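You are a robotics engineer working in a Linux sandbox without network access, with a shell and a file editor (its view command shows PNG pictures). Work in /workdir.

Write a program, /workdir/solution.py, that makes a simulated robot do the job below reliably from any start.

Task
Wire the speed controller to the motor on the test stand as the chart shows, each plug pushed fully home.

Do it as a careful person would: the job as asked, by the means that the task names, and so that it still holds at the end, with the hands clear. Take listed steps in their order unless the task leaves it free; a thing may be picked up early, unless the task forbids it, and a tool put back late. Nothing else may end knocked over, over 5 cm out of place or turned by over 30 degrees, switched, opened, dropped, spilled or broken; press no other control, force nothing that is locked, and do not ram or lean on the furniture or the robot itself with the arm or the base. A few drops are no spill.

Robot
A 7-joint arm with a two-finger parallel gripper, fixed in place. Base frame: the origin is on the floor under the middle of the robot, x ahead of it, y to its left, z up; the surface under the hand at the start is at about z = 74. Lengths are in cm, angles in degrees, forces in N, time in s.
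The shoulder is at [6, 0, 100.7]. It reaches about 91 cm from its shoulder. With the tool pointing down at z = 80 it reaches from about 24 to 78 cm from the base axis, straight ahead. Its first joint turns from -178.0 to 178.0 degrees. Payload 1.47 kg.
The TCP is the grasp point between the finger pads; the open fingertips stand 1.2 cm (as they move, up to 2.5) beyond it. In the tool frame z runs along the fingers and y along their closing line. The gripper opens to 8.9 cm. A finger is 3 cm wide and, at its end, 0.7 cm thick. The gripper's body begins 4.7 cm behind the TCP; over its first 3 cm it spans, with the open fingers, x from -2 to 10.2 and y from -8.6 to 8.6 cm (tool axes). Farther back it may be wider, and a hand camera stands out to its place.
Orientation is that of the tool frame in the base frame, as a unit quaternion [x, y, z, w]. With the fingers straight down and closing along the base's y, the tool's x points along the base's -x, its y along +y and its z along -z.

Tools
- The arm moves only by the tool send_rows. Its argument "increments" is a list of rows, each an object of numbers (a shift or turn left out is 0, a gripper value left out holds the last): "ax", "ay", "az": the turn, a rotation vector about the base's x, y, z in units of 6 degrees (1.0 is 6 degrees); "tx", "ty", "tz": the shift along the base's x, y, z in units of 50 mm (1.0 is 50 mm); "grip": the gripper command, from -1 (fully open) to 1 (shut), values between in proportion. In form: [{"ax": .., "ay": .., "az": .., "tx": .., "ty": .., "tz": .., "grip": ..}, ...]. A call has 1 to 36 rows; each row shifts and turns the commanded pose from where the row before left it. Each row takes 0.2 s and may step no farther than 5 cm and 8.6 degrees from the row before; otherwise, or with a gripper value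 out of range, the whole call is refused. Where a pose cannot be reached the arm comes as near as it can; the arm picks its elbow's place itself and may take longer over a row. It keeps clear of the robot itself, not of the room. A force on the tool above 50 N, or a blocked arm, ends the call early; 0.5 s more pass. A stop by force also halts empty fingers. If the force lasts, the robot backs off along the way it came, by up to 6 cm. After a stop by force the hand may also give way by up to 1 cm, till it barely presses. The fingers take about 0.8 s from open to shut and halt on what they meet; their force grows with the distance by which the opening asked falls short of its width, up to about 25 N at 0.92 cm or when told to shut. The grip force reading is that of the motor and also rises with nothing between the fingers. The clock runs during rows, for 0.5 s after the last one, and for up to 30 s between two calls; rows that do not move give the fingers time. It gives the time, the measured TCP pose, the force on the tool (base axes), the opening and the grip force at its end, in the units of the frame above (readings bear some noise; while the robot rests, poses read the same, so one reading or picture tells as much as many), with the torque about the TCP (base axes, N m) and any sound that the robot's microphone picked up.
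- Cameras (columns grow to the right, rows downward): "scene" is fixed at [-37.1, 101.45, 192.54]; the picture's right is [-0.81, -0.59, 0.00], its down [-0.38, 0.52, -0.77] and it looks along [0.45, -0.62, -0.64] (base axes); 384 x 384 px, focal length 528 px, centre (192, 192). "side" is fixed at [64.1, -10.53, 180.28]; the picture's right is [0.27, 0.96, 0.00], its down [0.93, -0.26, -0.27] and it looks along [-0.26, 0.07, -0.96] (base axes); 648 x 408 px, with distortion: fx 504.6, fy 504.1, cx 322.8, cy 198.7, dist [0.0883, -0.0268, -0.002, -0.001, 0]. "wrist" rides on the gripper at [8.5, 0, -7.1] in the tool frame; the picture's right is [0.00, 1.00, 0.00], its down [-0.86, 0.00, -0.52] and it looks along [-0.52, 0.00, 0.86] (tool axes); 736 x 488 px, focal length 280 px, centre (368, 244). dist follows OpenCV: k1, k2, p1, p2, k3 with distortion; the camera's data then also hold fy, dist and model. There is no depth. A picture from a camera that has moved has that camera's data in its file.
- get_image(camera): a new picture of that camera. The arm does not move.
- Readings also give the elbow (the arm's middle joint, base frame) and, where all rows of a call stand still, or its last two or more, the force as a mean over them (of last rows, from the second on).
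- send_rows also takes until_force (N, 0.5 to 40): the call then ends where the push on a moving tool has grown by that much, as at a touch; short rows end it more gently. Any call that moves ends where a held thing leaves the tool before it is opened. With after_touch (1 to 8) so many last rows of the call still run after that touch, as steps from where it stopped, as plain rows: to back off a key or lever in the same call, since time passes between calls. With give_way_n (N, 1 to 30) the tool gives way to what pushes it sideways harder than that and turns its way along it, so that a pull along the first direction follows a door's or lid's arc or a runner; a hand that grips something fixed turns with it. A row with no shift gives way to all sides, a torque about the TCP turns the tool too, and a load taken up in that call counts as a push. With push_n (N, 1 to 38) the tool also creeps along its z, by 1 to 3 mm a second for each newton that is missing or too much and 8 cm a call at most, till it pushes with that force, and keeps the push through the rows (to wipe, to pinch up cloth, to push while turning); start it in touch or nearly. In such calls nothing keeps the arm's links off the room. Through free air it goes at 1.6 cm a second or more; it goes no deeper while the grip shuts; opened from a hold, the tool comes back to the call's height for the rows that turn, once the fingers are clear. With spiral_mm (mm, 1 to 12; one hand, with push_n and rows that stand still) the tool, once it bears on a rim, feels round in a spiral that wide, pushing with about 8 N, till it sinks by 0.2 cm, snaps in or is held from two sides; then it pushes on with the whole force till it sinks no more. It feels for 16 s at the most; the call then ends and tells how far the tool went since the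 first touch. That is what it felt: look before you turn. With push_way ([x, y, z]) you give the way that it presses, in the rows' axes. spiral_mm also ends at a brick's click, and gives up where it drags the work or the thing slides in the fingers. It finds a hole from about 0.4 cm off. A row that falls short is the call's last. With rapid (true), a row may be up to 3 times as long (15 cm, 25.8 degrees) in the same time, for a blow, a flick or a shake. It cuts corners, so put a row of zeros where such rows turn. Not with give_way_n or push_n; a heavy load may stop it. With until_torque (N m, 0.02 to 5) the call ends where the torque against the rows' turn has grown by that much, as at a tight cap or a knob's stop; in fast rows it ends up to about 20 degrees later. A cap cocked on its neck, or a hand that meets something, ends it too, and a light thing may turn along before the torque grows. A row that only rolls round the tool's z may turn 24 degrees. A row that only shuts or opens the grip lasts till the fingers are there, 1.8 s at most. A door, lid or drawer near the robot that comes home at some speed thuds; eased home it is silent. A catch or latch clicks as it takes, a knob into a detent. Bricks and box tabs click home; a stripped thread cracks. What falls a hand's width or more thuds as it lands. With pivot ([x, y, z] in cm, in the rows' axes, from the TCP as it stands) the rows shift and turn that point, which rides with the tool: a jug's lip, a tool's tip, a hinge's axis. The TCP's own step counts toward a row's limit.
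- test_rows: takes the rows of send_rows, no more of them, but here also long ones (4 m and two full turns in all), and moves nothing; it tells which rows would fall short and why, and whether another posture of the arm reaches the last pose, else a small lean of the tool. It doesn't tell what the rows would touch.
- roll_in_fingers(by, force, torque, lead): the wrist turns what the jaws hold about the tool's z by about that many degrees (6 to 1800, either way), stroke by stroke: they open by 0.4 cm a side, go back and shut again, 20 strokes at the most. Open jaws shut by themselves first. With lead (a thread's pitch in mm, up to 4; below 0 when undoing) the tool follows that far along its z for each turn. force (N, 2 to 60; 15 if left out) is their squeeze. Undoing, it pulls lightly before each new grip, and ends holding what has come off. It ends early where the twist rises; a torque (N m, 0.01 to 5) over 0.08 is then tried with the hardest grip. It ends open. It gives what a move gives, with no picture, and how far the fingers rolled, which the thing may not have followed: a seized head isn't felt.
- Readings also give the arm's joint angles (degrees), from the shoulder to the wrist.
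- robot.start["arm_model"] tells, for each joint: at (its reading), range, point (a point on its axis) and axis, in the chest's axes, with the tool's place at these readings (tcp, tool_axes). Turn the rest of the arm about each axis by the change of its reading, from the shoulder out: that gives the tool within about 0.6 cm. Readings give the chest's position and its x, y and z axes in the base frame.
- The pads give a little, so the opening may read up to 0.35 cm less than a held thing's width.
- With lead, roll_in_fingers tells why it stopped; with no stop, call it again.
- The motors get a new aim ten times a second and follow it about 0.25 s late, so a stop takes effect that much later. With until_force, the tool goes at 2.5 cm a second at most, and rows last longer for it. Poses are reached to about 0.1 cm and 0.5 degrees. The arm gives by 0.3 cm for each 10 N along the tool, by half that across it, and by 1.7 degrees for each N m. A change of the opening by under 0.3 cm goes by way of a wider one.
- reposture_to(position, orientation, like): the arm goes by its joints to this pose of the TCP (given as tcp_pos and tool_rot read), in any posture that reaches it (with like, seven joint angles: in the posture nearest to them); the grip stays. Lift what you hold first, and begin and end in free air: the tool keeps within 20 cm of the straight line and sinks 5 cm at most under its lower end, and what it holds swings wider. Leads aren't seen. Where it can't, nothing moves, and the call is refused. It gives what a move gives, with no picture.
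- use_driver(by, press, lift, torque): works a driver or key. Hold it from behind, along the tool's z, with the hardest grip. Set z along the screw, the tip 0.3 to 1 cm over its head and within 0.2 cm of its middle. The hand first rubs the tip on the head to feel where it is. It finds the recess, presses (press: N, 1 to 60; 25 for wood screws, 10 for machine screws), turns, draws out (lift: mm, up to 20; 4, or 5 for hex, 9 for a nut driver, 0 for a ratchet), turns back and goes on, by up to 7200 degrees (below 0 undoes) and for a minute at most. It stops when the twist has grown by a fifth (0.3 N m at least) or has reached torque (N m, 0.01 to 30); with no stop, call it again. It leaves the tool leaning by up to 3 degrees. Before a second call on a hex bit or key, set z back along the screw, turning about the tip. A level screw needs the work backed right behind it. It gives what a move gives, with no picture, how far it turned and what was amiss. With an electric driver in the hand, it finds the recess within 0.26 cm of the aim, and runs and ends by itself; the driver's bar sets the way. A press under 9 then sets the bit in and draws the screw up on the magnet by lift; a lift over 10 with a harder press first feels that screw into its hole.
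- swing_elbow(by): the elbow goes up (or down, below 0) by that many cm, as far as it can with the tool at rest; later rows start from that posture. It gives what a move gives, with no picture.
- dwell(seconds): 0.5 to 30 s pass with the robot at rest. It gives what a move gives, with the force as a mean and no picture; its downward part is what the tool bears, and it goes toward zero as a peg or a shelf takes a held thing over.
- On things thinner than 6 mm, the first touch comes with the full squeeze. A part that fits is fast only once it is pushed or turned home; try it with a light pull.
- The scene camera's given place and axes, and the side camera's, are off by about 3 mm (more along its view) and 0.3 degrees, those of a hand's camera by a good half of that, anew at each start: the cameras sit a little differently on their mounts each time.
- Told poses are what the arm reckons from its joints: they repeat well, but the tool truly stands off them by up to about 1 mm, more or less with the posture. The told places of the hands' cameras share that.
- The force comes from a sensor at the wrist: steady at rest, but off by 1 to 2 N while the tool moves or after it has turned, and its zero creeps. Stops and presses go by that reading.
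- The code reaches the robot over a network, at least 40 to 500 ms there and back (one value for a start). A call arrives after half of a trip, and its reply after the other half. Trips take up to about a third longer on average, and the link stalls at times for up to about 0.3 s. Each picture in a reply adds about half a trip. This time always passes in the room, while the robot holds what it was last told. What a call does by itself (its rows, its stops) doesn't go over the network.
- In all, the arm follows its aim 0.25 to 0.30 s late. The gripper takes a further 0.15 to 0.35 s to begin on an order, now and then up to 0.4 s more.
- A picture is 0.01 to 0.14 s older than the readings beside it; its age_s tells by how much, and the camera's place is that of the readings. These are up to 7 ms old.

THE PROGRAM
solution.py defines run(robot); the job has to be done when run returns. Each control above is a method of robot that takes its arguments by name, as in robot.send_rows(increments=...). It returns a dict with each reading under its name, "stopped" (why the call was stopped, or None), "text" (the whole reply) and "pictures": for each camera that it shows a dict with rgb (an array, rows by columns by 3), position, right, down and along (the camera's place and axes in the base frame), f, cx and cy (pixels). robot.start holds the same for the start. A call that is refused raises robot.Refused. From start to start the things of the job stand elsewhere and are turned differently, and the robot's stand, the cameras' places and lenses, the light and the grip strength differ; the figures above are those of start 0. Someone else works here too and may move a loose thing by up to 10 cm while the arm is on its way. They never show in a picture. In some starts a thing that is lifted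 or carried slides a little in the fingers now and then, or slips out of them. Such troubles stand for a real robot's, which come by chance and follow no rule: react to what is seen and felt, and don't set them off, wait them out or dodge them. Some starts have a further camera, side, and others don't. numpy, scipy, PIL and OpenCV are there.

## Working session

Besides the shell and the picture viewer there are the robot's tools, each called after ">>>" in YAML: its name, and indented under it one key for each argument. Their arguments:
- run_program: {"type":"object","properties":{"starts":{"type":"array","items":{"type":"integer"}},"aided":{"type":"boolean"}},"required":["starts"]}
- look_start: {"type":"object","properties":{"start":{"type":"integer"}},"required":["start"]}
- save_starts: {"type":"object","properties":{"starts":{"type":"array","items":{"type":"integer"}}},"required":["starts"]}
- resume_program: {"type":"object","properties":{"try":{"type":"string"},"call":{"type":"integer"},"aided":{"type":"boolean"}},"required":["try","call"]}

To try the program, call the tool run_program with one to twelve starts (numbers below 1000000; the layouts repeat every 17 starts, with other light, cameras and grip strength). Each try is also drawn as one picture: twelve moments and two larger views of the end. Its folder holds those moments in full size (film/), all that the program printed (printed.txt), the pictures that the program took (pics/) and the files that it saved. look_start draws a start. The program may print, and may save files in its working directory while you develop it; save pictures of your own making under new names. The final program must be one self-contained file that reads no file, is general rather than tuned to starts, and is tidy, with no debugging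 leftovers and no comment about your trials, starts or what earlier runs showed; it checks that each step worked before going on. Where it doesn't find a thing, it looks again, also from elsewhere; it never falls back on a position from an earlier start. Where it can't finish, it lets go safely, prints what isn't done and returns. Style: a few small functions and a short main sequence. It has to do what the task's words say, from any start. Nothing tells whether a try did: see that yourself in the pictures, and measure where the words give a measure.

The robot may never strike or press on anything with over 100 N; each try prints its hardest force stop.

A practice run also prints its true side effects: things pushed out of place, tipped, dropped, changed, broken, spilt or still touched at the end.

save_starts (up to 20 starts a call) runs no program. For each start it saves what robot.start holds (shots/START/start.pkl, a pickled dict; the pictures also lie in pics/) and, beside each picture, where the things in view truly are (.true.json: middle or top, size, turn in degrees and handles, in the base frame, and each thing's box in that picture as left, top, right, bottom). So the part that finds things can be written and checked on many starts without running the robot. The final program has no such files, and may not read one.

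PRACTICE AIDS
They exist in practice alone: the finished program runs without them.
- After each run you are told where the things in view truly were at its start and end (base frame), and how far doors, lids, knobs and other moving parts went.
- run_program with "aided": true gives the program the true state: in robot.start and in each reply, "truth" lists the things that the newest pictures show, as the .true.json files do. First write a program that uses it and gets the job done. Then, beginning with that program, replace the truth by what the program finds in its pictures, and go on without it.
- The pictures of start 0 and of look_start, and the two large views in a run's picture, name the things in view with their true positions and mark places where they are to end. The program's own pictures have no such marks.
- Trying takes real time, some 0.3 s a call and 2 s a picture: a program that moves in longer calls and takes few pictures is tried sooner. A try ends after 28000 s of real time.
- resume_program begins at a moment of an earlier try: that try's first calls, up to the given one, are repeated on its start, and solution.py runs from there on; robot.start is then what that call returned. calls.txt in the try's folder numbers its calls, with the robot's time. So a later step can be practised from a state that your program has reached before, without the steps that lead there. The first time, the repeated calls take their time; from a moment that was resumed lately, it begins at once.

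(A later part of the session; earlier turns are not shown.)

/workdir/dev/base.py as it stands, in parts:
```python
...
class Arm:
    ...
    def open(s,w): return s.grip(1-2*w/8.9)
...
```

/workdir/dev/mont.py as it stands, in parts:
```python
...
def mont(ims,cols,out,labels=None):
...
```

```bash
cd /workdir && cat src/c_arm.py src/d_plan.py
```

```text
# ---------------------------------------------------------------- the arm

def over(pose, z):
    """An easy pose at a height, about over the given one."""
    facing, radius = bearing(pose.at), np.clip(np.hypot(*pose.at[:2]), 30, 54)
    return Pose(turned(facing) @ [radius, 0, z], np.clip(pose.heading, facing - 150, facing + 150), 0)


def likely_in_reach(pose):
    wrist = pose.at + pose.axes @ WRIST - SHOULDER
    return 19 < np.linalg.norm(wrist) < 66 and abs(pose.heading - bearing(wrist)) < 205


class Arm:
    def __init__(self, robot):
        self.robot, self.reading = robot, robot.start
        self.mount = np.zeros(6)

    @property
    def axes(self):
        return Rotation.from_quat(self.reading["tool_rot"]).as_matrix()

    @property
    def pose(self):
        at, axes = np.array(self.reading["tcp_pos"], float), self.axes
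        heading = nearest_turn(bearing(axes[:, 1]) + 90, bearing(at) - self.reading["joint angles"][-1])
        return Pose(at, heading, np.degrees(np.arctan2(axes[2, 0], -axes[2, 2])))

    @property
    def opening(self):
        return self.reading["width"]

    def place_of(self, tool_point):
        return self.pose.at + self.axes @ tool_point

    def call(self, control, **arguments):
        try:
            self.reading = getattr(self.robot, control)(**arguments)
        except self.robot.Refused as refusal:
            raise Setback(f"the robot refused a move ({refusal})") from refusal
        return self.reading

    def rows(self, goals, shift, turn):
        rows, start, axes = [], self.pose, self.axes
        for goal in goals:
            way, swing, tip = goal.at - start.at, goal.heading - start.heading, goal.tilt - start.tilt
            count = int(max(np.linalg.norm(way) / shift, np.hypot(swing, tip) / turn)) + 1
            for part in np.arange(1, count + 1) / count:
                before, axes = axes, Pose(goal.at, start.heading + part * swing, start.tilt + part * tip).axes
                step = np.r_[way / count / 5, Rotation.from_matrix(axes @ before.T).as_rotvec(degrees=True) / 6]
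                rows.append(dict(zip(("tx", "ty", "tz", "ax", "ay", "az"), step.tolist())))
            start = goal
        return rows

    def can_reach(self, *goals):
        try:
            return "every row is in reach" in self.robot.test_rows(increments=self.rows(goals, 15, 35))["text"]
        except self.robot.Refused:
            return False

    def is_at(self, goal):
        here = self.pose
        return apart(here.at, goal.at) < 1 and np.hypot(here.heading - goal.heading, here.tilt - goal.tilt) < 5

    def move(self, *goals, pace=3.5):
        rows = self.rows(goals, pace, 7)
        for first in range(0, len(rows), 36):
            if self.call("send_rows", increments=rows[first:first + 36])["stopped"]:
                raise Setback(self.reading["stopped"])
        if not self.is_at(goals[-1]):
            raise Setback("the arm fell short")

    def settle(self, *goals, pace=3.5):
        """Move, then take out what the arm is left off the last goal."""
        self.move(*goals, pace=pace)
        self.call("dwell", seconds=0.5)
        self.move(goals[-1])

    def feel(self, way, force, pace=0.12):
        """Shift the tool until it meets a force; True if it did."""
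        count = min(int(np.linalg.norm(way) / pace) + 1, 36)
        row = dict(zip(("tx", "ty", "tz"), (way / count / 5).tolist()))
        return bool(self.call("send_rows", increments=[row] * count, until_force=force)["stopped"])

    def straighten(self, goal):
        """Go to a pose by the joints, with the elbow as nearly upright as it can be."""
        facing = bearing(goal.at)
        self.call("reposture_to", position=goal.at.tolist(),
                  orientation=Rotation.from_matrix(goal.axes).as_quat().tolist(),
                  like=[facing, -20, 0, 120, 0, 70, float(np.clip(facing - goal.heading, -160, 160))])

    def fly(self, goal):
        """Rise, and cross over to a pose high above the table."""
        here = self.pose
        if here.at[2] < goal.at[2] - 4:
            with suppress(Setback):
                self.move(here.shifted(4 * UP), over(here, goal.at[2]), pace=4.5)
        for _ in range(2):
            with suppress(Setback):
                self.move(goal, pace=4.5)
            if not self.is_at(goal) or abs(self.reading["joint angles"][2]) > 35:
                with suppress(Setback):
                    self.straighten(goal)
            if self.is_at(goal):
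                return
            self.straighten(over(self.pose, goal.at[2]))
        raise Setback("the arm found no way across")

    def grip(self, opening):
        if abs(opening - self.opening) > 0.2:
            self.call("send_rows", increments=[{"grip": 1 - 2 * opening / FULL_OPENING}, {}])

    def look(self):
        self.call("dwell", seconds=0.5)
        picture = self.robot.get_image(camera="wrist")["pictures"]["wrist"]
        return View(picture, self.pose.at, self.axes, self.opening, self.mount)


# ---------------------------------------------------------------- planning

def hand_points(opening):
    """Points on the hand's outside, in tool axes; all but the fingers have some room to spare."""
    gap = opening / 2
    half = np.concatenate([
        lattice((-1.45, 0, 1.45), (gap, gap + 0.7), (2.4, 1, -1)),
        lattice((-0.85, 0.85), (gap + 1.3,), (1.8, 0.5, -1)),
        lattice((-1.9, 0, 1.9), (gap, gap + 2.4), (-2.5,)),
        lattice((-2.2, 0, 2.2), (0, 2, 4, gap + 4.8), (-4.7,)),
        lattice((-4.3, 0, 4.3), (0, 1.7, 3.4, 5, 6.8), (-6.7, -9, -11, -13, -16)),
        lattice((-6.3,), (0, 1, 2.1), (-7.4, -9, -11, -12.5)),
        lattice((7, 9, 10.4), (0, 1.5, 3), (-5.5, -7.5, -9.5)),
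        lattice((-6, 0, 6), (0, 3, 6), (-20, -26, -32)),
    ])
    return np.r_[half, half * [1, -1, 1]]


def distance_to_box(points, box):
    low, high = np.transpose(box)
    return np.maximum(low - points, points - high).max(axis=1).min()


def grip_on(plug, side, lean):
    """The grip with the hand leaning back over the lead; it leaves the body's front edge free."""
    pose = Pose(plug.at, nearest_turn(plug.yaw, 90 * side), lean - plug.pitch)
    along, _, up = turned(plug.yaw, plug.pitch).T
    front, rear = (pose.axes @ [x, 0, FINGER_END] for x in (FINGER_HALF, -FINGER_HALF))
    return pose.shifted((BODY / 2 - FREE_EDGE - along @ front) * along + (-plug.height / 2 - up @ rear) * up)


def easy_side(plug):
    """The way round that the wrist winds up less to face along a plug."""
    return np.copysign(1, nearest_turn(plug.yaw - bearing(plug.at)))


FREE_EDGE = 0.25


@dataclass
class Hold:
    """Where a held plug's tip is in tool axes, and the tool's tilt that lays the plug level."""
    plug: Plug
    tip: np.ndarray
    lean: float

    @classmethod
    def of(cls, plug, pose):
        return cls(plug, (plug.ahead(BODY / 2 + PIN) - pose.at) @ pose.axes * [1, 0, 1], pose.tilt + plug.pitch)

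    @property
    def free_length(self):
        """How far the tip stands out past the fingers."""
        return (self.tip - [FINGER_HALF, 0, FINGER_END]) @ turned(0, -self.lean)[:, 0]

    def upright_at(self, place, heading):
        return pose_with(self.tip, place, heading, self.lean - 90)

    def carried(self, pose):
        plug = replace(self.plug, at=pose.at + pose.axes @ self.tip, yaw=pose.heading, pitch=self.lean - pose.tilt)
        return replace(plug, at=plug.ahead(-BODY / 2 - PIN))


class Job:
    def __init__(self, robot):
        self.arm = Arm(robot)
        self.stand = self.chart = None
        self.seated = set()

    # ------------------------------------------------------------ the bench

    def find_stand(self):
        arm = self.arm
        arm.grip(FULL_OPENING)
        side = np.copysign(1, arm.pose.heading)
        for x, y in ((40, -4), (46, 10), (36, -22), (50, -10), (36, 22)):
            try:
                arm.fly(over(Pose(np.array([x, y, 0.0]), 180 * side, 0), TABLE + 34))
                rough = spot_stand(arm.look(), TABLE)
                if rough:
                    self.stand, arm.mount = calibrate(self.views_of(rough), rough)
                    return
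            except Setback as setback:
                note("SETBACK", setback)
        raise Setback("the test stand was not found")

    def views_of(self, stand):
        side, views = np.copysign(1, stand.at[1]), []
        self.arm.fly(Pose(stand.place(-6, 0, 32), 0, 10))
        for y, heading, tilt in ((0, 0, 18), (8, 90, 0), (2, 155, 10), (6, 165, -20)):
            self.arm.move(viewpoint(stand.place(0, y * side, BLOCK_HEIGHT), 25, stand.yaw + heading * side, tilt))
            views.append(self.arm.look())
        return views

    def read_chart(self):
        side = np.copysign(1, self.stand.at[1])
        for x, ys in ((-2, (10, -2)), (0, (16, 4)), (-4, (4, -8))):
            try:
                poses = [Pose(self.stand.place(x, y * side, 34), self.stand.yaw + 170 * side, -30) for y in ys]
                self.arm.fly(over(poses[0], poses[0].at[2]))
                views = []
                for pose in poses:
                    self.arm.move(pose)
                    views.append(self.arm.look())
                self.chart = Chart(views, self.stand)
                return
            except Setback as setback:
                note("SETBACK", setback)
        raise Setback("the chart could not be read")

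    def clearance(self, pose, opening):
        """How far the hand keeps from the stand, the plugs in it and the chart."""
        points = pose.at + hand_points(opening) @ pose.axes.T
        local = self.stand.local(points)
        return min(distance_to_box(local, BLOCKS), distance_to_box(local, MACHINES), 26 - local[:, 0].max(),
                   distance_to_box((points - self.chart.at) @ self.chart.axes, CHART_BOARD) - 3,
                   *(distance_to_box(points - self.stand.sockets[name], ((-1, 1), (-1, 1), (0, 4)))
                     for name in self.seated))

    def sockets_of(self, colour):
        return list(self.chart.wiring[colour].items())

    def anchor(self, colour):
        """Where the lead is plugged in already, if it is."""
        return next((self.stand.sockets[name] for name in self.sockets_of(colour) if name in self.seated), None)

    def can_follow(self, poses):
        if not all(map(likely_in_reach, poses)):
            return False
        if abs(poses[0].heading - self.arm.pose.heading) > 120:
            self.arm.fly(over(poses[0], self.stand.table + 27))
        return self.arm.can_reach(*poses)

    # ------------------------------------------------------------ finding a plug

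    def survey(self, x, y):
        self.arm.grip(FULL_OPENING)
        self.arm.fly(pose_with(CAMERA_AT, self.stand.place(x, y, 38), self.stand.yaw, 20))
        return self.arm.look()

    def examine(self, guess):
        """Look closely at a likely plug from two places."""
        arm, table = self.arm, self.stand.table
        facing = bearing(guess.at)
        swing = np.clip(nearest_turn(guess.yaw - facing), -140, 140)
        tilt = float(np.interp(np.hypot(*guess.at[:2]), (55, 75), (12, -15))) * -np.cos(np.radians(swing))
        middle = viewpoint(guess.at, 21, facing + swing, tilt)
        poses = [middle.shifted(by * middle.axes[:, 1]) for by in (-5, 5)]
        while min(self.clearance(pose, FULL_OPENING) for pose in poses) < 3 and poses[0].at[2] < table + 22:
            poses = [pose.shifted(UP) for pose in poses]
        if apart(arm.pose.at, guess.at) > 20 or abs(arm.pose.heading - middle.heading) > 90:
            arm.fly(over(middle, table + 27))
        views = []
        for pose in poses:
            arm.move(pose)
            views.append(arm.look())
        plug = fit_either_way(views, guess, (1, 1, 1, 20, 20, 0))
        resting = table + plug.height / 2 + BODY / 2 * abs(plug.axes[2, 0])
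        if plug.at[2] < resting:
            plug = fit_plug(views, replace(plug, at=np.r_[plug.at[:2], resting]), (1, 1, 0, 20, 0, 0))
        note("examined", plug, self.stand.local(plug.at))
        return plug, views

    def find_plug(self, colour):
        spots = [(-9, 20), (-9, -20), (-12, 0), (-2, 34), (-2, -34)]
        spots = sorted(spots[:2], key=lambda spot: spot[1] * self.sides.get(colour, 0), reverse=True) + spots[2:]
        anchor = self.anchor(colour)
        if anchor is not None:
            spots = [(-5, 6 * self.sides[colour])] + spots[:2]
        for x, y in spots:
            overview = self.survey(x, y)
            guesses = spot_plugs(overview, colour, self.stand)
            note("guesses", [(self.stand.local(g.at)[:2], round(g.yaw), g.match) for g in guesses if g.match > .45])
            clear = [guess for guess in guesses if guess.match > 0.62][:2]
            clear.sort(key=lambda guess: abs(self.stand.local(guess.at)[1]) * (-1 if colour == "black" and STRATEGY[1] else 1))
            for guess in clear + [guess for guess in guesses if 0.5 < guess.match <= 0.62]:
                plug, views = self.examine(guess)
                if plug.match > 0.6:
                    return plug, [overview] + views
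        raise Setback(f"no loose {colour} plug was found")

    def share(self, images, spots, xs, ys):
        """For each spot, how much of a patch of table round it is marked in some (view, image)."""
        points = np.array([sheet(np.r_[spot.at[:2], self.stand.table], turned(spot.yaw), xs, ys, 0.25).reshape(-1, 3)
                           for spot in spots])
        return np.max([view.sample(image, points) for view, image in images], axis=0).mean(axis=1)

    def has_room(self, plug, views):
        bare, flank = [(view, view.bare(self.stand)) for view in views], plug.width / 2
        room = min(self.share(bare, [plug], (-2.0, 1.0), ys)[0]
                   for ys in ((flank + 0.5, flank + 1.5), (-flank - 1.5, -flank - 0.5)))
        note("room", room)
        return room > 0.9

    # ------------------------------------------------------------ moving a plug to a free spot

    def free_spots(self, plug, side, overview):
        """Places where the plug would lie well, those that disturb its lead least first."""
        stand, anchor = self.stand, self.anchor(plug.colour)
        spots = [replace(plug, at=stand.place(x, y, plug.height / 2), yaw=stand.yaw + yaw * side, pitch=0)
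                 for x, y, yaw in product(range(-18, -3, 2), range(-40, 41, 2), range(60, 211, 15))]
        if anchor is not None:
            spots = [spot for spot in spots if 13 < apart(spot.at[:2], anchor[:2]) < 19.5]
        spots.sort(key=lambda spot: apart(spot.ahead(-12), plug.ahead(-12)) + 0.4 * apart(spot.at, plug.at))

        def lies_well(spot):
            grips = [grip_on(replace(spot, yaw=spot.yaw + turn), side, LEANS[0]) for turn in (-10, 10)]
            return all(likely_in_reach(grip) and self.clearance(grip, 3) > 0.8 for grip in grips)

        spots = list(islice(filter(lies_well, spots), 150))
        if not spots:
            return []
        others = sum(overview.mask(colour) for colour in self.chart.wiring if colour != plug.colour)
        costs = (np.array([apart(spot.ahead(-12), plug.ahead(-12)) + 0.4 * apart(spot.at, plug.at) for spot in spots])
                 - 60 * self.share([(overview, overview.bare(stand))], spots, (-3, 3), (-3, 3))
                 + 200 * self.share([(overview, others)], spots, (-8, 4), (-6, 6)))
        return [spots[index] for index in np.argsort(costs)]

    def relay(self, plug, name, overview):
        arm, opening = self.arm, plug.width + 1.5
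        for side in (easy_side(plug), -easy_side(plug)):
            lean = max((0, 15, -15), key=lambda lean: min(self.clearance(grip_on(plug, side, lean), opening), 1))
            take = grip_on(plug, side, lean).shifted(0.35 * UP + 0.4 * plug.axes[:, 0])
            note("take", side, lean, self.clearance(take, opening))
            if self.clearance(take, opening) < 0 or not self.can_follow([take.shifted(8 * UP), take]):
                continue
            for spot in self.free_spots(plug, side, overview)[:40]:
                leave = grip_on(spot, side, lean).shifted(0.35 * UP + 0.4 * spot.axes[:, 0])
                if not (self.plan(spot, name, [side], LEANS[:1], 10) and arm.can_reach(take, leave)):
                    continue
                note("relay", self.stand.local(spot.at), spot.yaw)
                arm.move(take.shifted(8 * UP))
                arm.grip(opening)
                arm.settle(take.shifted(1.5 * UP))
                arm.feel(-1.5 * UP, 3)
                if arm.pose.at[2] > take.at[2] + 0.4:
                    raise Setback("the fingers came down on something")
                arm.grip(0)
                self.check_grip(plug)
                arm.move(take.shifted(0.8 * UP), leave.shifted(0.8 * UP), pace=1.5)
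                arm.feel(-0.8 * UP, 2)
                arm.grip(opening)
                arm.move(leave.shifted(8 * UP))
                arm.grip(FULL_OPENING)
                return spot
        raise Setback(f"no way was found to move the {plug.colour} plug")

    def check_grip(self, plug):
        if not min(plug.section) - 0.25 < self.arm.opening < np.hypot(*plug.section) + 0.1:
            raise Setback(f"the {plug.colour} plug is not in the fingers")

    # ------------------------------------------------------------ plugging in

    def route(self, hold, name, heading, start):
        """The poses that take a held plug to a stop in front of a socket."""
        stand = self.stand
        lane = max(-17, 27 - stand.at[0])
        y_from, y_to = stand.local(start.at)[1], stand.local(stand.sockets[name])[1]
        lifted = start.shifted(8 * UP)
        stop = pose_with(hold.tip, stand.place(lane + 2, y_to, 9), heading, 10)
        if abs(y_to - y_from) < 15:
            return [lifted, stop]
        swing = start.heading + (heading - start.heading) / 3
        return [lifted, pose_with(hold.tip, stand.place(lane, y_from + (y_to - y_from) / 3, 8), swing, 25), stop]

    def approach(self, hold, name, heading):
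        above = hold.upright_at(self.stand.sockets[name] + 1.2 * UP, heading)
        return [above.shifted(3 * UP - 3 * self.stand.axes[:, 0]), above]

    def plan(self, plug, name, sides, leans, spare=0):
        """A grip on the plug and a heading at the socket that the hand has room and reach for."""
        for lean, side in product(leans, sides):
            grip = grip_on(plug, side, lean)
            hold = Hold.of(plug, grip)
            if self.clearance(grip, plug.width + 1.5) < 0.1:
                continue
            across_row = plug.colour == "black" and not plug.on_edge
            for heading in self.stand.yaw + side * np.array((90, -90) if across_row else (180, 170, 160, 150)):
                home = hold.upright_at(self.stand.sockets[name] - PIN * UP, heading)
                poses = [grip.shifted(8 * UP), replace(grip, heading=grip.heading + (spare + 3) * side),
                         *self.route(hold, name, heading, grip), *self.approach(hold, name, heading),
                         replace(home, heading=heading + 4 * side)]
                if self.clearance(home, plug.width) > 0 and self.can_follow(poses):
                    return grip, heading
        return None

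    def measure(self, hold):
        """See how far the plug stands out of the fingers."""
        self.check_grip(hold.plug)
        plug = fit_plug([self.arm.look()], hold.carried(self.arm.pose), (0.5, 0.1, 0, 0, 0, 0))
        seen = Hold.of(plug, self.arm.pose)
        note("in hand", hold.free_length, seen.free_length, plug.match, self.arm.opening)
        return seen if plug.match > 0.55 else hold

    def pick(self, plug, grip):
        arm = self.arm
        arm.move(replace(grip, tilt=grip.tilt / 2).shifted(9 * UP))
        arm.grip(plug.width + 1.5)
        arm.settle(grip.shifted(5 * UP), grip.shifted(1.5 * UP), pace=2)
        if arm.feel(-2.4 * UP, 2):
            arm.move(arm.pose.shifted(0.05 * UP))
        note("touch", arm.pose.at - grip.at)
        if arm.pose.at[2] > grip.at[2] + 0.45:
            raise Setback("the fingers came down on something")
        arm.grip(0)
        return self.measure(Hold.of(plug, grip))

    def plug_in(self, hold, name, heading):
        arm, socket = self.arm, self.stand.sockets[name]
        arm.move(*self.route(hold, name, heading, arm.pose), pace=2)
        hold = self.measure(hold)
        before, above = self.approach(hold, name, heading)
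        arm.settle(before, above, pace=1.5)
        self.check_grip(hold.plug)
        arm.feel(-2.4 * UP, 3, 0.1)
        note("rim", arm.place_of(hold.tip) - socket, "snap" in arm.reading["text"])
        arm.call("send_rows", increments=[{}] * 10, push_n=15, spiral_mm=5, push_way=[0, 0, -1])
        snapped = "snap" in arm.reading["text"]
        note("pushed", name, arm.place_of(hold.tip) - socket, snapped)
        arm.look()
        if not snapped:
            arm.move(above.shifted(3 * UP), pace=1)
            raise Setback(f"the {hold.plug.colour} plug did not snap in")
        self.seated.add(name)
        arm.grip(arm.opening + 0.8)
        away = arm.pose.shifted(-5 * arm.axes[:, 2])
        arm.move(away, pace=1)
        arm.move(replace(away, tilt=-10).shifted(-5 * self.stand.axes[:, 0] + 8 * UP), pace=2)

    def let_go(self):
        """Lay what the fingers hold on the table in front of the stand, and lift the hand."""
        arm = self.arm
        if arm.opening > 0.2 and arm.reading["gripper_force"] > 5:
            x, y, z = self.stand.local(arm.pose.at)
            if z > 4:
                low = Pose(self.stand.place(min(x, -14), y, 5.5), arm.pose.heading, 20)
                arm.move(low.shifted(max(z - 5.5, 5) * UP), low, pace=2)
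                arm.feel(-2.5 * UP, 2)
            arm.grip(arm.opening + 1.2)
        arm.move(arm.pose.shifted(6 * UP), pace=2)

    def connect_end(self, colour):
        plug, views = self.find_plug(colour)
        free = [name for name in self.sockets_of(colour) if name not in self.seated]
        far = colour == "black" or STRATEGY[0]
        name = (max if far else min)(free, key=lambda name: apart(self.stand.sockets[name], plug.at))
        for _ in range(3):
            side = easy_side(plug)
            plan = self.has_room(plug, views[1:]) and self.plan(plug, name, (side, -side), LEANS)
            note("plan", plan)
            if plan:
                return self.plug_in(self.pick(plug, plan[0]), name, plan[1])
            plug, views[1:] = self.examine(self.relay(plug, name, views[0]))
            if plug.match < 0.6:
                break
        raise Setback(f"the {colour} plug does not lie well")


STRATEGY = [1, 1]


def run(robot):
    job = Job(robot)
    job.sides = {"black": 1, "yellow": 1, "blue": -1, "orange": -1}
    job.find_stand()
    job.read_chart()
    note(job.stand.blocks, job.stand.top, job.arm.mount, job.chart.wiring, job.chart.at, job.chart.axes[:, 0])
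    rng = np.random.default_rng()
    STRATEGY[:] = rng.random() < 0.6, rng.random() < 0.5
    note("strategy", STRATEGY)
    for colour in ("black", "blue", "yellow", "orange"):
        for attempt in range(5):
            if set(job.sockets_of(colour)) <= job.seated:
                break
            try:
                note("=====", colour, attempt)
                job.connect_end(colour)
            except Setback as setback:
                note("SETBACK", setback)
                try:
                    job.let_go()
                except Setback as setback:
                    note("SETBACK2", setback)
    job.survey(-4, 0)
    print(STRATEGY, len(job.seated), "seated")
```

```bash
cd /workdir && cat dev/build.sh dev/wrap.py dev/lg.sh dev/off.py dev/mont.py dev/kin.py; wc -l dev/*
```

```text
#!/bin/bash
cd /workdir; cat src/*.py > solution.py; [ "$1" = final ] || cat dev/wrap.py >> solution.py; python3 -c "import solution" && wc -l solution.py


# ======== development wrapper
import pickle as _pk, traceback as _tb
np.set_printoptions(precision=2, suppress=True, linewidth=250, legacy="1.25")
_S = dict(n=0, pic=0, t=0, last=None, sb=[])
import re as _re
def note(*a):
    s = " ".join(str(x) for x in a).replace("array", "").replace("\n", " ")
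    s = _re.sub(r"(\d\.\d\d)\d+", r"\1", s)
    if s.startswith("SETBACK"): _S["sb"].append(f"c{_S['n']} " + s[8:70])
    with open("log.txt", "a") as f: f.write(f"[c{_S['n']} p{_S['pic']-1} t{_S['t']:.0f}] {s}\n")
class _Spy:
    def __init__(s, r): s._r = r; s.start = r.start; s.Refused = r.Refused; _S["last"] = r.start
    def __getattr__(s, name):
        def f(**k):
            try: out = getattr(s._r, name)(**k)
            except s._r.Refused as e:
                open("moves.txt", "a").write(f"c{_S['n']} {name} REFUSED {e}\n"); raise
            _S["n"] += 1
            if name == "get_image":
                P = dict(out["pictures"][k["camera"]]); l = _S["last"]
                P.update(tcp=np.array(l["tcp_pos"]), R=Rotation.from_quat(l["tool_rot"]).as_matrix(), width=l["width"], truth=out.get("truth"), q=l["joint angles"], call=_S["n"])
                P["png"] = cv2.imencode(".png", P.pop("rgb"))[1]
                _pk.dump(P, open(f"p{_S['pic']:03d}.pkl", "wb")); _S["pic"] += 1
                near = [(t["centre"], t["yaw"], t["tilt"]) for t in out.get("truth") or [] if "plug" in t["name"] and apart(t["centre"][:2], l["tcp_pos"][:2]) < 7]
                open("moves.txt", "a").write(f"c{_S['n']} pic {_S['pic']-1} {near}\n")
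            elif name == "test_rows":
                open("moves.txt", "a").write(f"c{_S['n']} test {out['text'][:200]!r}\n")
            else:
                _S["last"] = out; _S["t"] = out["time"]
                heard = _re.findall("heard.*", out["text"])
                kk = {a: b for a, b in k.items() if a not in ("increments", "position", "orientation", "like")}
                open("moves.txt", "a").write(f"c{_S['n']} {name} {len(k.get('increments', []))} {kk} t{out['time']} {out['tcp_pos']} F{out['ft_force']} w{out['width']} q{[round(x) for x in out['joint angles']]} {heard or ''} {out['stopped'] or ''}\n")
                if heard and "snap" not in heard[0]: note("HEARD", heard)
            return out
        return f
_run = run
def run(robot):
    try: _run(_Spy(robot))
    except Exception: note(_tb.format_exc()); print(_tb.format_exc()[-600:])
    print("pics", _S["pic"], "setbacks", len(_S["sb"]))
#!/bin/bash
# usage: lg.sh run [from_call to_call]
awk -v a=${2:-0} -v b=${3:-99999} '{n=substr($1,3)+0; if(n>=a&&n<=b)print}' /workdir/runs/$1/log.txt | sed -E 's/Plug\(colour=//g; s/roll=0.0, //g; s/stopped in row [0-9]+: //; s/the commanded pose.*//; s/[()]//g; s/ +/ /g; s/,//g; s/(yaw|pitch|match|at|roll)=//g' | cut -c1-${W:-150}
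import sys,time,pickle,glob,re; sys.path.insert(0,'/workdir/dev')
from mont import mont,ld
exec(''.join(open(f).read() for f in sorted(glob.glob('/workdir/src/*.py'))))
np.set_printoptions(precision=2,suppress=True,linewidth=200,legacy='1.25')
def note(*a): pass
def setup(run):
    l=next(l for l in open(f'/workdir/runs/{run}/log.txt') if "'motor'" in l).split('] ',1)[1].split('{')[0]
    v=np.array([float(x) for x in re.findall(r'-?\d+\.?\d*',l)])
    return Stand(v[:6],v[6]),v[7:13]
def V(run,k,m=None):
    P=ld(f'/workdir/runs/{run}/p{k:03d}.pkl'); return View(P,P['tcp'],P['R'],P['width'],setup(run)[1] if m is None else m)
def entries(run,key):
    for l in open(f'/workdir/runs/{run}/log.txt'):
        m=re.match(r"\[c(\d+) p(\d+) t\d+\] "+key+r" Plug\(colour='(\w+)'(.*)",l)
        if m:
            v=[float(x) for x in re.findall(r'-?\d+\.?\d*(?:e-?\d+)?',m[4])]
            yield int(m[2]),Plug(m[3],np.array(v[:3]),*v[3:7])
def truth_near(v,at):
    T=[x for x in v.picture['truth'] if 'plug' in x['name']]
    return min(T,key=lambda x:apart(x['centre'],at)) if T else None
def crop(v,p,r=3.2,S=180,mask=False):
    c=v.pixels(p.at); R=r*v.picture['f']/((p.at-v.at)@v.axes[:,2]); k=S/2/R
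    M=np.array([[k,0,S/2-k*c[0]],[0,k,S/2-k*c[1]]])
    src=np.dstack([v.mask(p.colour)*200]*3).astype('u1') if mask else (255*(v.picture['rgb']/255)**.6).astype('u1')
    im=cv2.warpAffine(src,M,(S,S),flags=cv2.INTER_CUBIC)
    y,z=np.array(p.section)/2
    for C in (lattice((-BODY/2,BODY/2),(-y,y),(-z,z)),lattice((BODY/2,BODY/2+PIN),(.3-y,y-.3),(0,0))):
        q=(v.pixels(p.at+C@p.axes.T)-c)*k+S/2
        for i in range(8):
            for b in (1,2,4):
                if not i&b: cv2.line(im,tuple((q[i]*8).astype(int)),tuple((q[i|b]*8).astype(int)),(0,255,0),1,cv2.LINE_AA,3)
    return im
import sys,glob,pickle,cv2,numpy as np,os
def ld(f):
    P=pickle.load(open(f,'rb'))
    if 'png' in P: P['rgb']=cv2.imdecode(P['png'],1)
    return P
def mont(ims,cols,out,labels=None):
    h=max(i.shape[0] for i in ims);w=max(i.shape[1] for i in ims)
    rows=(len(ims)+cols-1)//cols; M=np.zeros((rows*h,cols*w,3),np.uint8)
    for k,i in enumerate(ims):
        if i.ndim==2: i=np.dstack([i]*3)
        i=np.ascontiguousarray(i)
        if labels: i=i.copy(); cv2.putText(i,str(labels[k]),(4,16),0,.5,(255,0,255),1)
        M[k//cols*h:k//cols*h+i.shape[0],k%cols*w:k%cols*w+i.shape[1]]=i
    cv2.imwrite(out,M[:,:,::-1])
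if __name__=='__main__':
    cols=int(sys.argv[1]); sc=float(sys.argv[2]); fs=sys.argv[3:]
    ims=[ld(f)['rgb'] if f.endswith('pkl') else cv2.imread(f)[:,:,::-1] for f in fs]
    if os.environ.get('CROP'):
        a,b,c,d=map(int,os.environ['CROP'].split(',')); ims=[i[b:d,a:c] for i in ims]
    if os.environ.get('GAM'): ims=[(255*(i/255)**float(os.environ['GAM'])).astype(np.uint8) for i in ims]
    ims=[cv2.resize(i,None,fx=sc,fy=sc,interpolation=cv2.INTER_CUBIC if sc>1 else cv2.INTER_AREA) for i in ims]
    mont(ims,cols,'/workdir/v/m.png',[os.path.basename(f) for f in fs])
import numpy as np,pickle
from scipy.spatial.transform import Rotation as Rot
from scipy.optimize import least_squares
import cv2
M=pickle.load(open('/workdir/shots/0/start.pkl','rb'))['arm_model']
pt=np.array(M['point'])+[0,0,100.7];ax=np.array(M['axis']);at=np.array(M['at']);rg=np.array(M['range'])
tcp=np.array(M['tcp'])+[0,0,100.7];T=np.array(M['tool_axes']).T
def fk(q):
    R=np.eye(3);t=np.zeros(3);ps=[];as_=[]
    for i in range(7):
        ps.append(R@pt[i]+t);as_.append(R@ax[i])
        r=cv2.Rodrigues(ax[i]*np.radians(q[i]-at[i]))[0]; t=t+R@(pt[i]-r@pt[i]);R=R@r
    return R@tcp+t,R@T,np.array(ps),np.array(as_)
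def ori(psi,tilt):
    return Rot.from_euler('ZY',[psi,-tilt],degrees=True).as_matrix()@np.diag([1.,-1,-1])
def ik(p,R,q):
    q=np.array(q,float)
    for it in range(80):
        a,A,ps,xs=fk(q); e=np.r_[p-a,20*cv2.Rodrigues(R@A.T)[0].ravel()]
        J=np.r_[np.cross(xs,a-ps).T,20*xs.T]
        Ji=J.T@np.linalg.inv(J@J.T+1*np.eye(6))
        g=np.exp(-(q-rg[:,0])/15)-np.exp(-(rg[:,1]-q)/15)
        dq=np.degrees(Ji@e)+(np.eye(7)-Ji@J)@g*(25 if it<72 else 0)
        q=np.clip(q+dq/max(1,abs(dq).max()/20),rg[:,0],rg[:,1])
    return q,np.linalg.norm(e),np.minimum(q-rg[:,0],rg[:,1]-q).min()
def seed(p,psi):
    b=np.degrees(np.arctan2(p[1],p[0]-6)); return np.array([b,-10,0,110,0,70,np.clip(b-psi,-170,170)])
if __name__=='__main__':
  np.set_printoptions(precision=0,suppress=True,linewidth=150)
  print(fk([47.4, -88.9, -100.6, 158.8, -118.9, 52.8, -146.4])[:2])
  for psi in (180,165):
   for x in (34,39,44,50,59):
    for y in (-28,-18,-8,2,12,22):
        p=np.array([x,y,81.]); q,e,m=ik(p,ori(psi,-35),[47.4, -88.9, -100.6, 158.8, -118.9, 52.8, -146.4]); print(psi,x,y,q,round(e,2),round(m),fk(q)[2][3])
  for psi in (0,45,90,135,180,215):
    print('psi',psi)
    for x in (27,33,40,47,54,61):
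        print(x,[ (lambda q,e,m: round(m) if e<.1 else -1)(*ik(np.array([x,y,76.7]),ori(psi,55),seed([x-20*np.cos(np.radians(psi)),y-20*np.sin(np.radians(psi))],psi))) for y in range(-55,50,10)])
   40 dev/base.py
    2 dev/build.sh
   24 dev/e1.py
   25 dev/e2.py
   28 dev/e3.py
   27 dev/geo.py
   38 dev/kin.py
    3 dev/lg.sh
   22 dev/mont.py
   32 dev/off.py
   42 dev/wrap.py
  283 total
```

View /workdir/start0/pics/000_side.png

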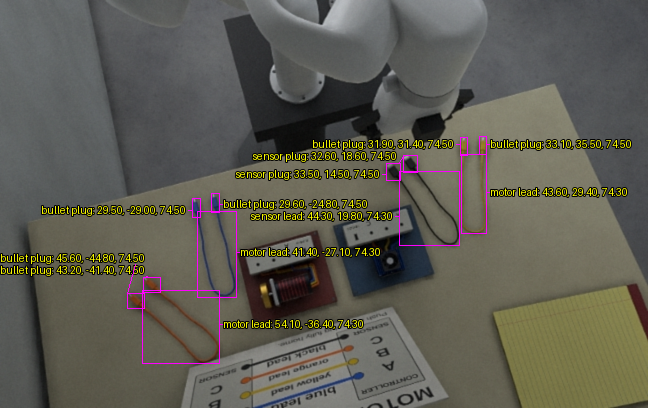

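```bash
cd /workdir && ls shots shots/0 shots/0/pics && python3 - <<'E'
import sys; sys.path.insert(0,'dev')
from mont import *
import glob
ims=[];lab=[]
for k in range(17):
    s=pickle.load(open(f'shots/{k}/start.pkl','rb'))
    print(k,list(s['pictures']))
E
CROP=130,0,620,290 python3 dev/mont.py 3 1 $(for r in runs/006*; do ls $r/p*.pkl | tail -1; done); ls -d runs/006*
```

```text
shots:
0
1
10
11
12
13
14
15
16
2
3
4
5
6
7
8
9

shots/0:
pics
start.pkl

shots/0/pics:
000_scene.json
000_scene.png
000_scene.true.json
000_side.json
000_side.png
000_side.true.json
000_wrist.json
000_wrist.png
000_wrist.true.json
0 ['scene', 'wrist', 'side']
1 ['scene', 'wrist', 'side']
2 ['scene', 'wrist', 'side']
3 ['scene', 'wrist', 'side']
4 ['scene', 'wrist', 'side']
5 ['scene', 'wrist', 'side']
6 ['scene', 'wrist', 'side']
7 ['scene', 'wrist', 'side']
8 ['scene', 'wrist', 'side']
9 ['scene', 'wrist', 'side']
10 ['scene', 'wrist', 'side']
11 ['scene', 'wrist', 'side']
12 ['scene', 'wrist', 'side']
13 ['scene', 'wrist', 'side']
14 ['scene', 'wrist', 'side']
15 ['scene', 'wrist', 'side']
16 ['scene', 'wrist', 'side']
runs/006_start0
runs/006_start1
runs/006_start12
runs/006_start14
runs/006_start15
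runs/006_start6
runs/006_start8
runs/006_start9
```

View /workdir/v/m.png

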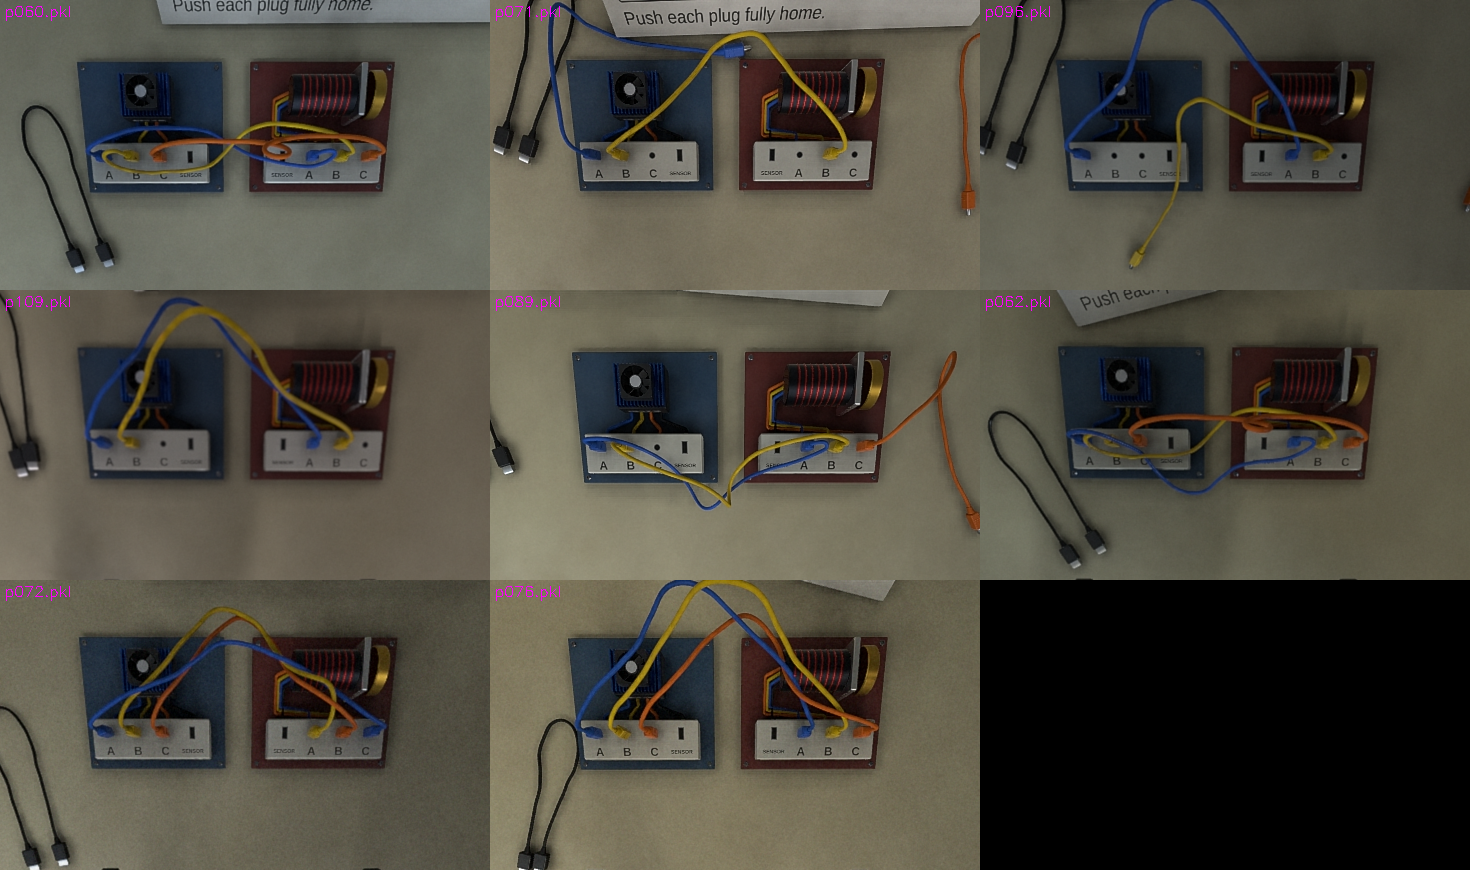

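```bash
cd /workdir && python3 - <<'E'
import json,numpy as np
xs=[46,41,46,46,46,61,46,51,46,46,56,51,61,51,46,56,56];yc=[-3.5,-3.5,-3.5,-18.5,-18.5,1.5,-8.5,-13.5,1.5,-3.5,-8.5,-13.5,-8.5,1.5,-8.5,-18.5,-3.5]
for k in range(17):
    P={}
    for c in ('scene','side','wrist'):
        T=json.load(open(f'shots/{k}/pics/000_{c}.true.json'))
        T=T if isinstance(T,list) else T.get('things',T)
        for t in T:
            if 'plug' in t['name']: P[tuple(t['centre'])]=t
    print(k,(xs[k],yc[k]),' '.join(f"{t['name'][0]}({c[0]-xs[k]:.0f},{c[1]-yc[k]:.0f},{t['yaw']%360:.0f})" for c,t in sorted(P.items(),key=lambda e:e[0][1])))
print(t)
E
for r in 1 12 15; do echo == $r; W=170 dev/lg.sh 006_start$r | grep -A9 "===== orange 0"; done
```

```text
0 (46, -3.5) b(-0,-41,305) b(-3,-38,305) b(-16,-26,269) b(-16,-21,269) s(-12,18,288) s(-13,22,286) b(-14,35,248) b(-13,39,248)
1 (41, -3.5) b(-5,-36,280) b(-6,-32,280) b(-8,-18,279) b(-9,-14,279) s(1,25,246) s(3,29,246) b(-1,42,239) b(1,45,239)
2 (46, -3.5) b(-6,-41,270) b(-5,-37,270) b(-11,-18,299) b(-13,-15,299) b(-15,23,256) b(-14,27,256) s(0,29,301) s(-2,33,301)
3 (46, -18.5) b(-14,-31,248) b(-13,-27,248) b(-18,-23,276) b(-18,-19,276) s(-15,15,260) s(-15,19,260) b(-1,44,276) b(-1,48,276)
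4 (46, -18.5) b(-11,-34,300) b(-13,-30,300) b(-8,-18,263) b(-8,-14,263) s(-0,23,264) s(-0,28,264) b(-12,40,277) b(-13,44,277)
5 (61, 1.5) b(-6,-38,246) b(-4,-34,246) b(-15,-32,249) b(-14,-28,249) s(-9,26,276) s(-9,31,276) b(-16,33,275) b(-16,37,275)
6 (46, -8.5) b(1,-40,298) b(-0,-36,298) b(-12,-18,299) b(-14,-14,299) s(-13,16,299) s(-15,20,299) b(-16,38,266) b(-16,42,266)
7 (51, -13.5) b(-18,-28,255) b(-5,-24,301) b(-17,-24,255) b(-7,-20,301) s(-10,16,266) s(-10,20,266) b(-9,35,237) b(-6,38,237)
8 (46, 1.5) b(-15,-38,255) b(-14,-34,255) b(-4,-33,265) b(-4,-29,265) s(-16,25,281) s(-17,29,281) b(-3,40,241) b(-1,44,241)
9 (46, -3.5) b(-1,-45,265) b(-1,-42,264) b(-5,-31,235) b(-3,-27,240) s(-16,27,296) s(-18,30,296) b(1,38,298) b(-1,42,298)
10 (56, -8.5) b(-7,-44,242) b(-5,-41,242) b(-1,-30,308) b(-4,-26,308) s(-12,16,272) s(-12,20,272) b(-8,37,247) b(-7,41,247)
11 (51, -13.5) b(-15,-41,290) b(-17,-37,290) b(-1,-34,260) b(-1,-30,260) s(-17,15,250) s(-16,19,250) b(-11,38,249) b(-9,42,249)
12 (61, -8.5) b(-6,-38,257) b(-5,-34,257) b(-14,-24,278) b(-15,-20,278) s(0,26,245) s(2,30,245) b(-3,43,305) b(-6,47,305)
13 (51, 1.5) b(2,-44,269) b(2,-40,269) b(-9,-22,298) b(-11,-18,298) s(-5,26,239) b(-15,29,258) s(-3,29,239) b(-14,33,258)
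14 (46, -8.5) b(-6,-38,234) b(-3,-34,234) b(-8,-27,250) b(-6,-23,250) s(-1,26,273) s(-1,31,273) b(-11,34,234) b(-8,37,234)
15 (56, -18.5) b(-16,-41,263) b(-15,-37,263) b(-8,-22,273) b(-8,-18,273) s(-1,29,286) s(-2,33,286) b(-12,37,276) b(-13,41,276)
16 (56, -3.5) b(-15,-40,306) b(-18,-36,306) b(-12,-21,303) b(-15,-17,303) s(2,28,283) s(1,32,282) b(-6,41,251) b(-5,45,251)
{'name': 'sensor plug', 'centre': [58.0, 24.4, 74.5], 'size': [1.7, 1.0, 3.3], 'yaw': -77.0, 'tilt': 90, 'foot_top_z': [74.0, 75.0], 'box': [511, 260, 525, 282]}
== 1
[c325 p55 t516] ===== orange 0
[c330 p56 t526] guesses [[ -5.56 -32.09] 190 0.85 [ -4.87 -36.22] 190 0.85]
[c337 p58 t538] examined 'orange' [ 35.51 -35.62 74.56] 189.64 -0.56 0.86 [ -5.6 -32.1 0.56]
[c337 p58 t538] room 1.0
[c337 p58 t538] plan None
[c337 p58 t538] take -1.0 0 7.13
[c338 p58 t538] take 1.0 0 7.13
[c338 p58 t538] SETBACK no way was found to move the orange plug
[c339 p58 t541] ===== orange 1
[c343 p59 t549] guesses [[ -5.53 -32.12] 190 0.85 [ -4.82 -36.24] 190 0.85]
== 12
[c523 p80 t874] ===== orange 0
[c529 p81 t888] guesses [[ -5.62 -38.09] 167 0.85 [ -4.68 -34.02] 167 0.84]
[c536 p83 t901] examined 'orange' [ 56.42 -42.56 74.65] 166.32 1.42 0.83 [ -4.72 -34.05 0.58]
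[c536 p83 t901] room 1.0
[c536 p83 t901] plan None
[c536 p83 t901] take -1.0 0 8.89
[c536 p83 t901] take 1.0 0 8.89
[c536 p83 t901] SETBACK no way was found to move the orange plug
[c537 p83 t903] ===== orange 1
[c541 p84 t912] guesses [[ -5.6 -38.1] 167 0.85 [ -4.68 -34.01] 166 0.84]
== 15
[c387 p62 t752] ===== orange 0
[c393 p63 t765] guesses [[-15.45 -41.14] 173 0.83 [-14.95 -36.98] 173 0.82]
[c401 p65 t782] examined 'orange' [ 41.09 -55.45 74.73] 173.03 2.25 0.82 [-15.04 -36.94 0.59]
[c401 p65 t782] room 1.0
[c401 p65 t782] plan None
[c401 p65 t782] take -1.0 0 12.64
[c404 p65 t782] relay [-16. -32. 0.55] -134.91
[c422 p67 t813] examined 'orange' [ 39.07 -50.87 74.73] -162.79 2.09 0.86 [-17.06 -32.35 0.59]
[c422 p67 t813] room 1.0
[c422 p67 t813] plan None
```

```bash
cd /workdir && python3 - <<'E'
import sys; sys.path.insert(0,'dev')
from mont import *
ims=[cv2.resize((255*(cv2.imread(f'shots/{k}/pics/000_side.png')[:,:,::-1]/255)**.7).astype('u1'),None,fx=.72,fy=.72,interpolation=cv2.INTER_AREA) for k in range(1,17)]
mont(ims,4,'v/m.png',list(range(1,17)))
E
```

```text
(no output)
```

View /workdir/v/m.png

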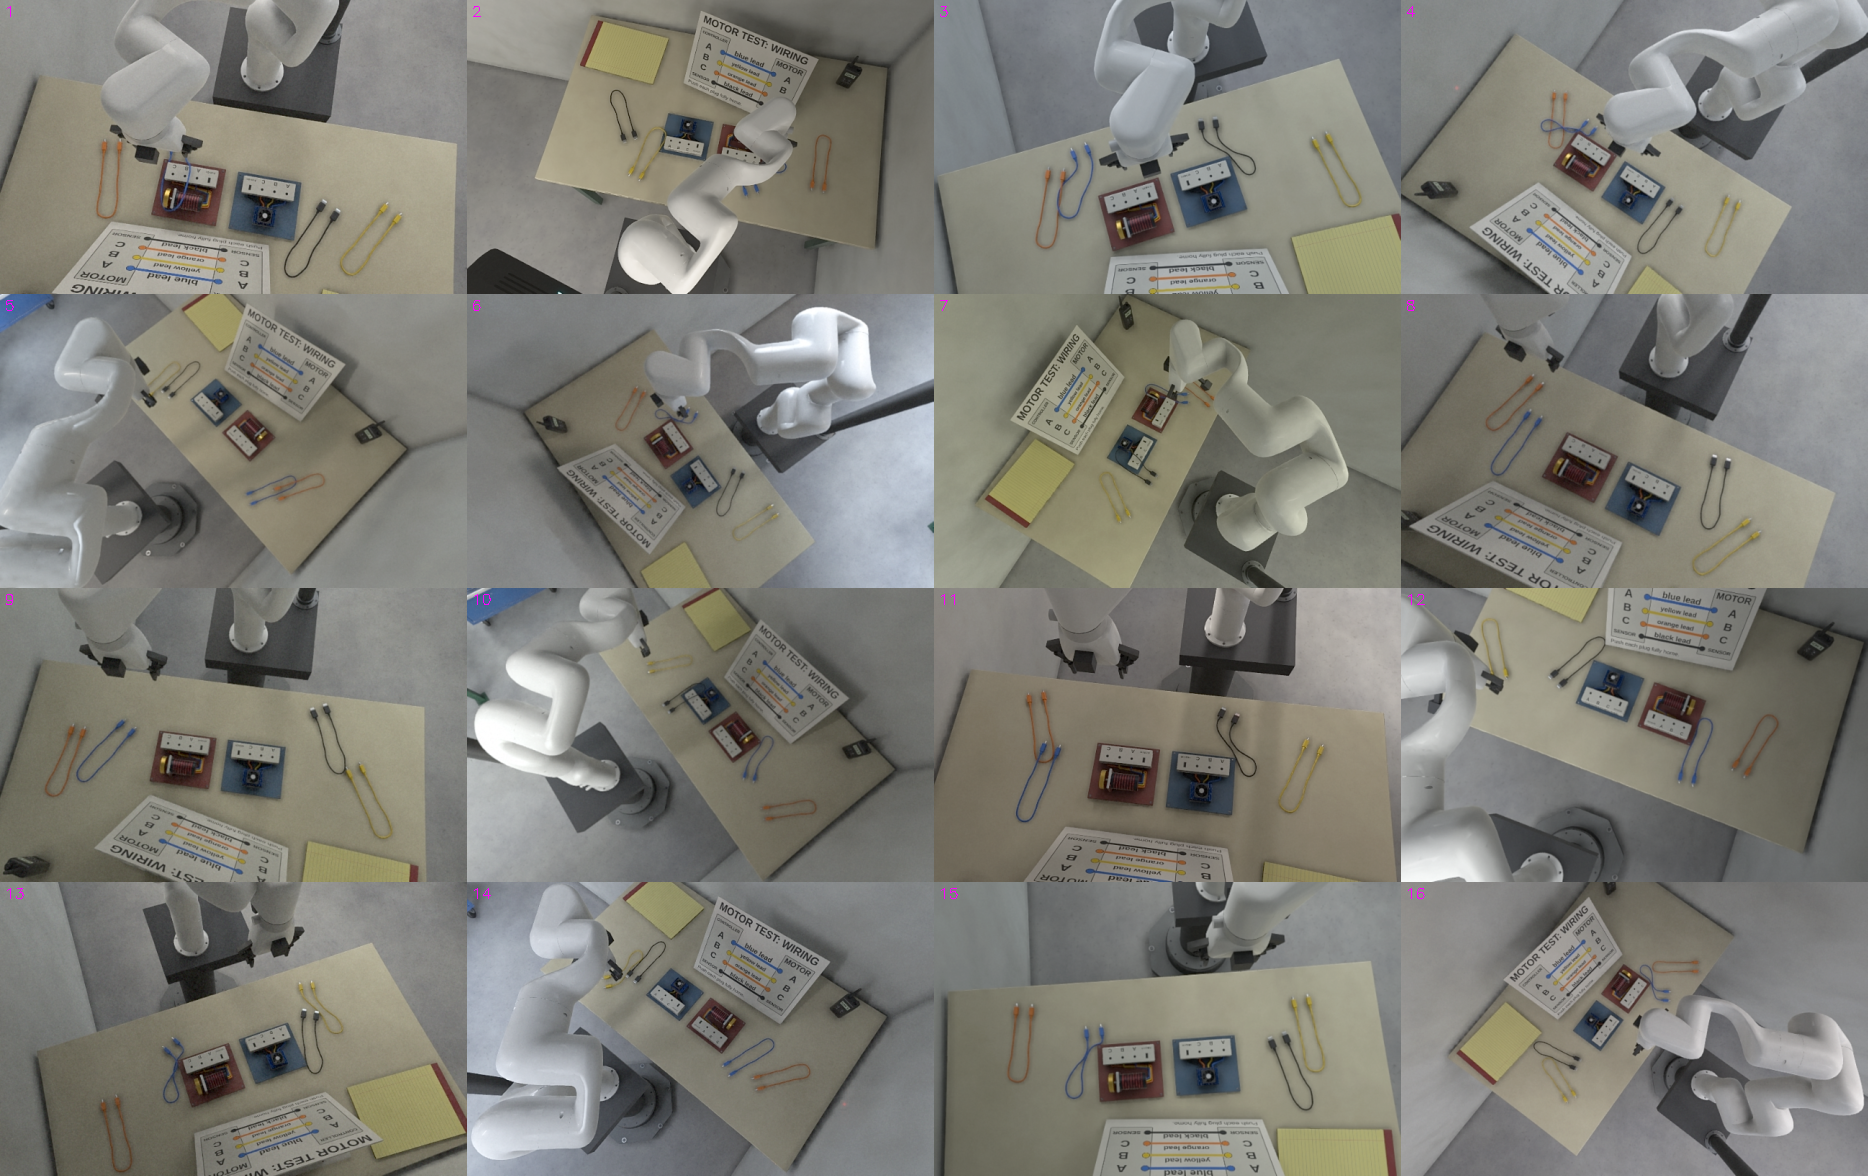

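```bash
cd /workdir && grep -E "^c33[6-9] " runs/006_start1/moves.txt | cut -c1-220 | uniq -c | head; echo; grep -E "^c53[5-7] " runs/006_start12/moves.txt | cut -c1-220| uniq -c | head -5; echo; grep -h REFUSED runs/006*/moves.txt | cut -d' ' -f2- | cut -c1-160| sort | uniq -c | sort -rn | head; echo; grep -h " test " runs/006*/moves.txt | cut -d' ' -f3- | sed -E 's/[0-9.]+/N/g' | cut -c1-200 | sort | uniq -c | sort -rn | head; grep "fell short" runs/006*/log.txt
```

```text
      1 c336 dwell 0 {'seconds': 0.5} t538.3 [33.63, -30.91, 85.69] F[-0.1, 0.0, 0.4] w8.88 q[-54, 2, 8, 134, -8, 49, 130]  
      1 c337 pic 58 [([35.1, -35.7, 74.5], -80.0, 90)]
      1 c338 test 'every row is in reach'
      1 c339 send_rows 4 {} t540.8 [33.59, -30.83, 91.71] F[-0.1, -0.2, -0.3] w8.88 q[-53, -4, 8, 130, -6, 59, 128]  

      1 c535 dwell 0 {'seconds': 0.5} t901.2 [52.46, -37.69, 85.19] F[-0.1, 0.1, 0.0] w8.85 q[-45, 28, 5, 100, 3, 47, 135]  
      1 c536 pic 83 [([55.9, -42.4, 74.5], -103.0, 90)]
      1 c537 send_rows 4 {} t903.3 [52.43, -37.68, 91.2] F[-0.1, -0.1, 0.2] w8.85 q[-47, 24, 7, 96, 2, 55, 136]  

      7 reposture_to REFUSED it found no way there; nothing moved

    219 'every row is in reach'
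     12 "would fall short: row N, N, N (row N: the arm would meet the robot's body; short by N cm and N degrees; another posture of the arm reaches the last pose)"
     12 "would fall short: row N (row N: the arm would meet the robot's body; short by N cm and N degrees; another posture of the arm reaches the last pose)"
      1 'would fall short: row N (row N: the arm is stretched; short by N cm and N degrees; no clear posture reaches the last pose from here; it does with the tool turned by [N, -N, N] degrees abou'
      1 'would fall short: row N (row N: the arm is stretched; short by N cm and N degrees; no clear posture reaches the last pose from here; it does with the tool turned by [-N, -N, N] degrees abo'
      1 'would fall short: row N (row N: the arm is stretched; short by N cm and N degrees; no clear posture reaches the last pose from here; it does with the tool turned by [-N, -N, N] degrees ab'
      1 'would fall short: row N (row N: joint N at its end (N is at the shoulder); short by N cm and N degrees; another posture of the arm reaches the last pose)'
runs/006_start1/log.txt:[c157 p27 t224] SETBACK the arm fell short
runs/006_start1/log.txt:[c287 p49 t447] SETBACK the arm fell short
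runs/006_start8/log.txt:[c295 p51 t528] SETBACK the arm fell short
runs/006_start8/log.txt:[c369 p63 t668] SETBACK the arm fell short
```

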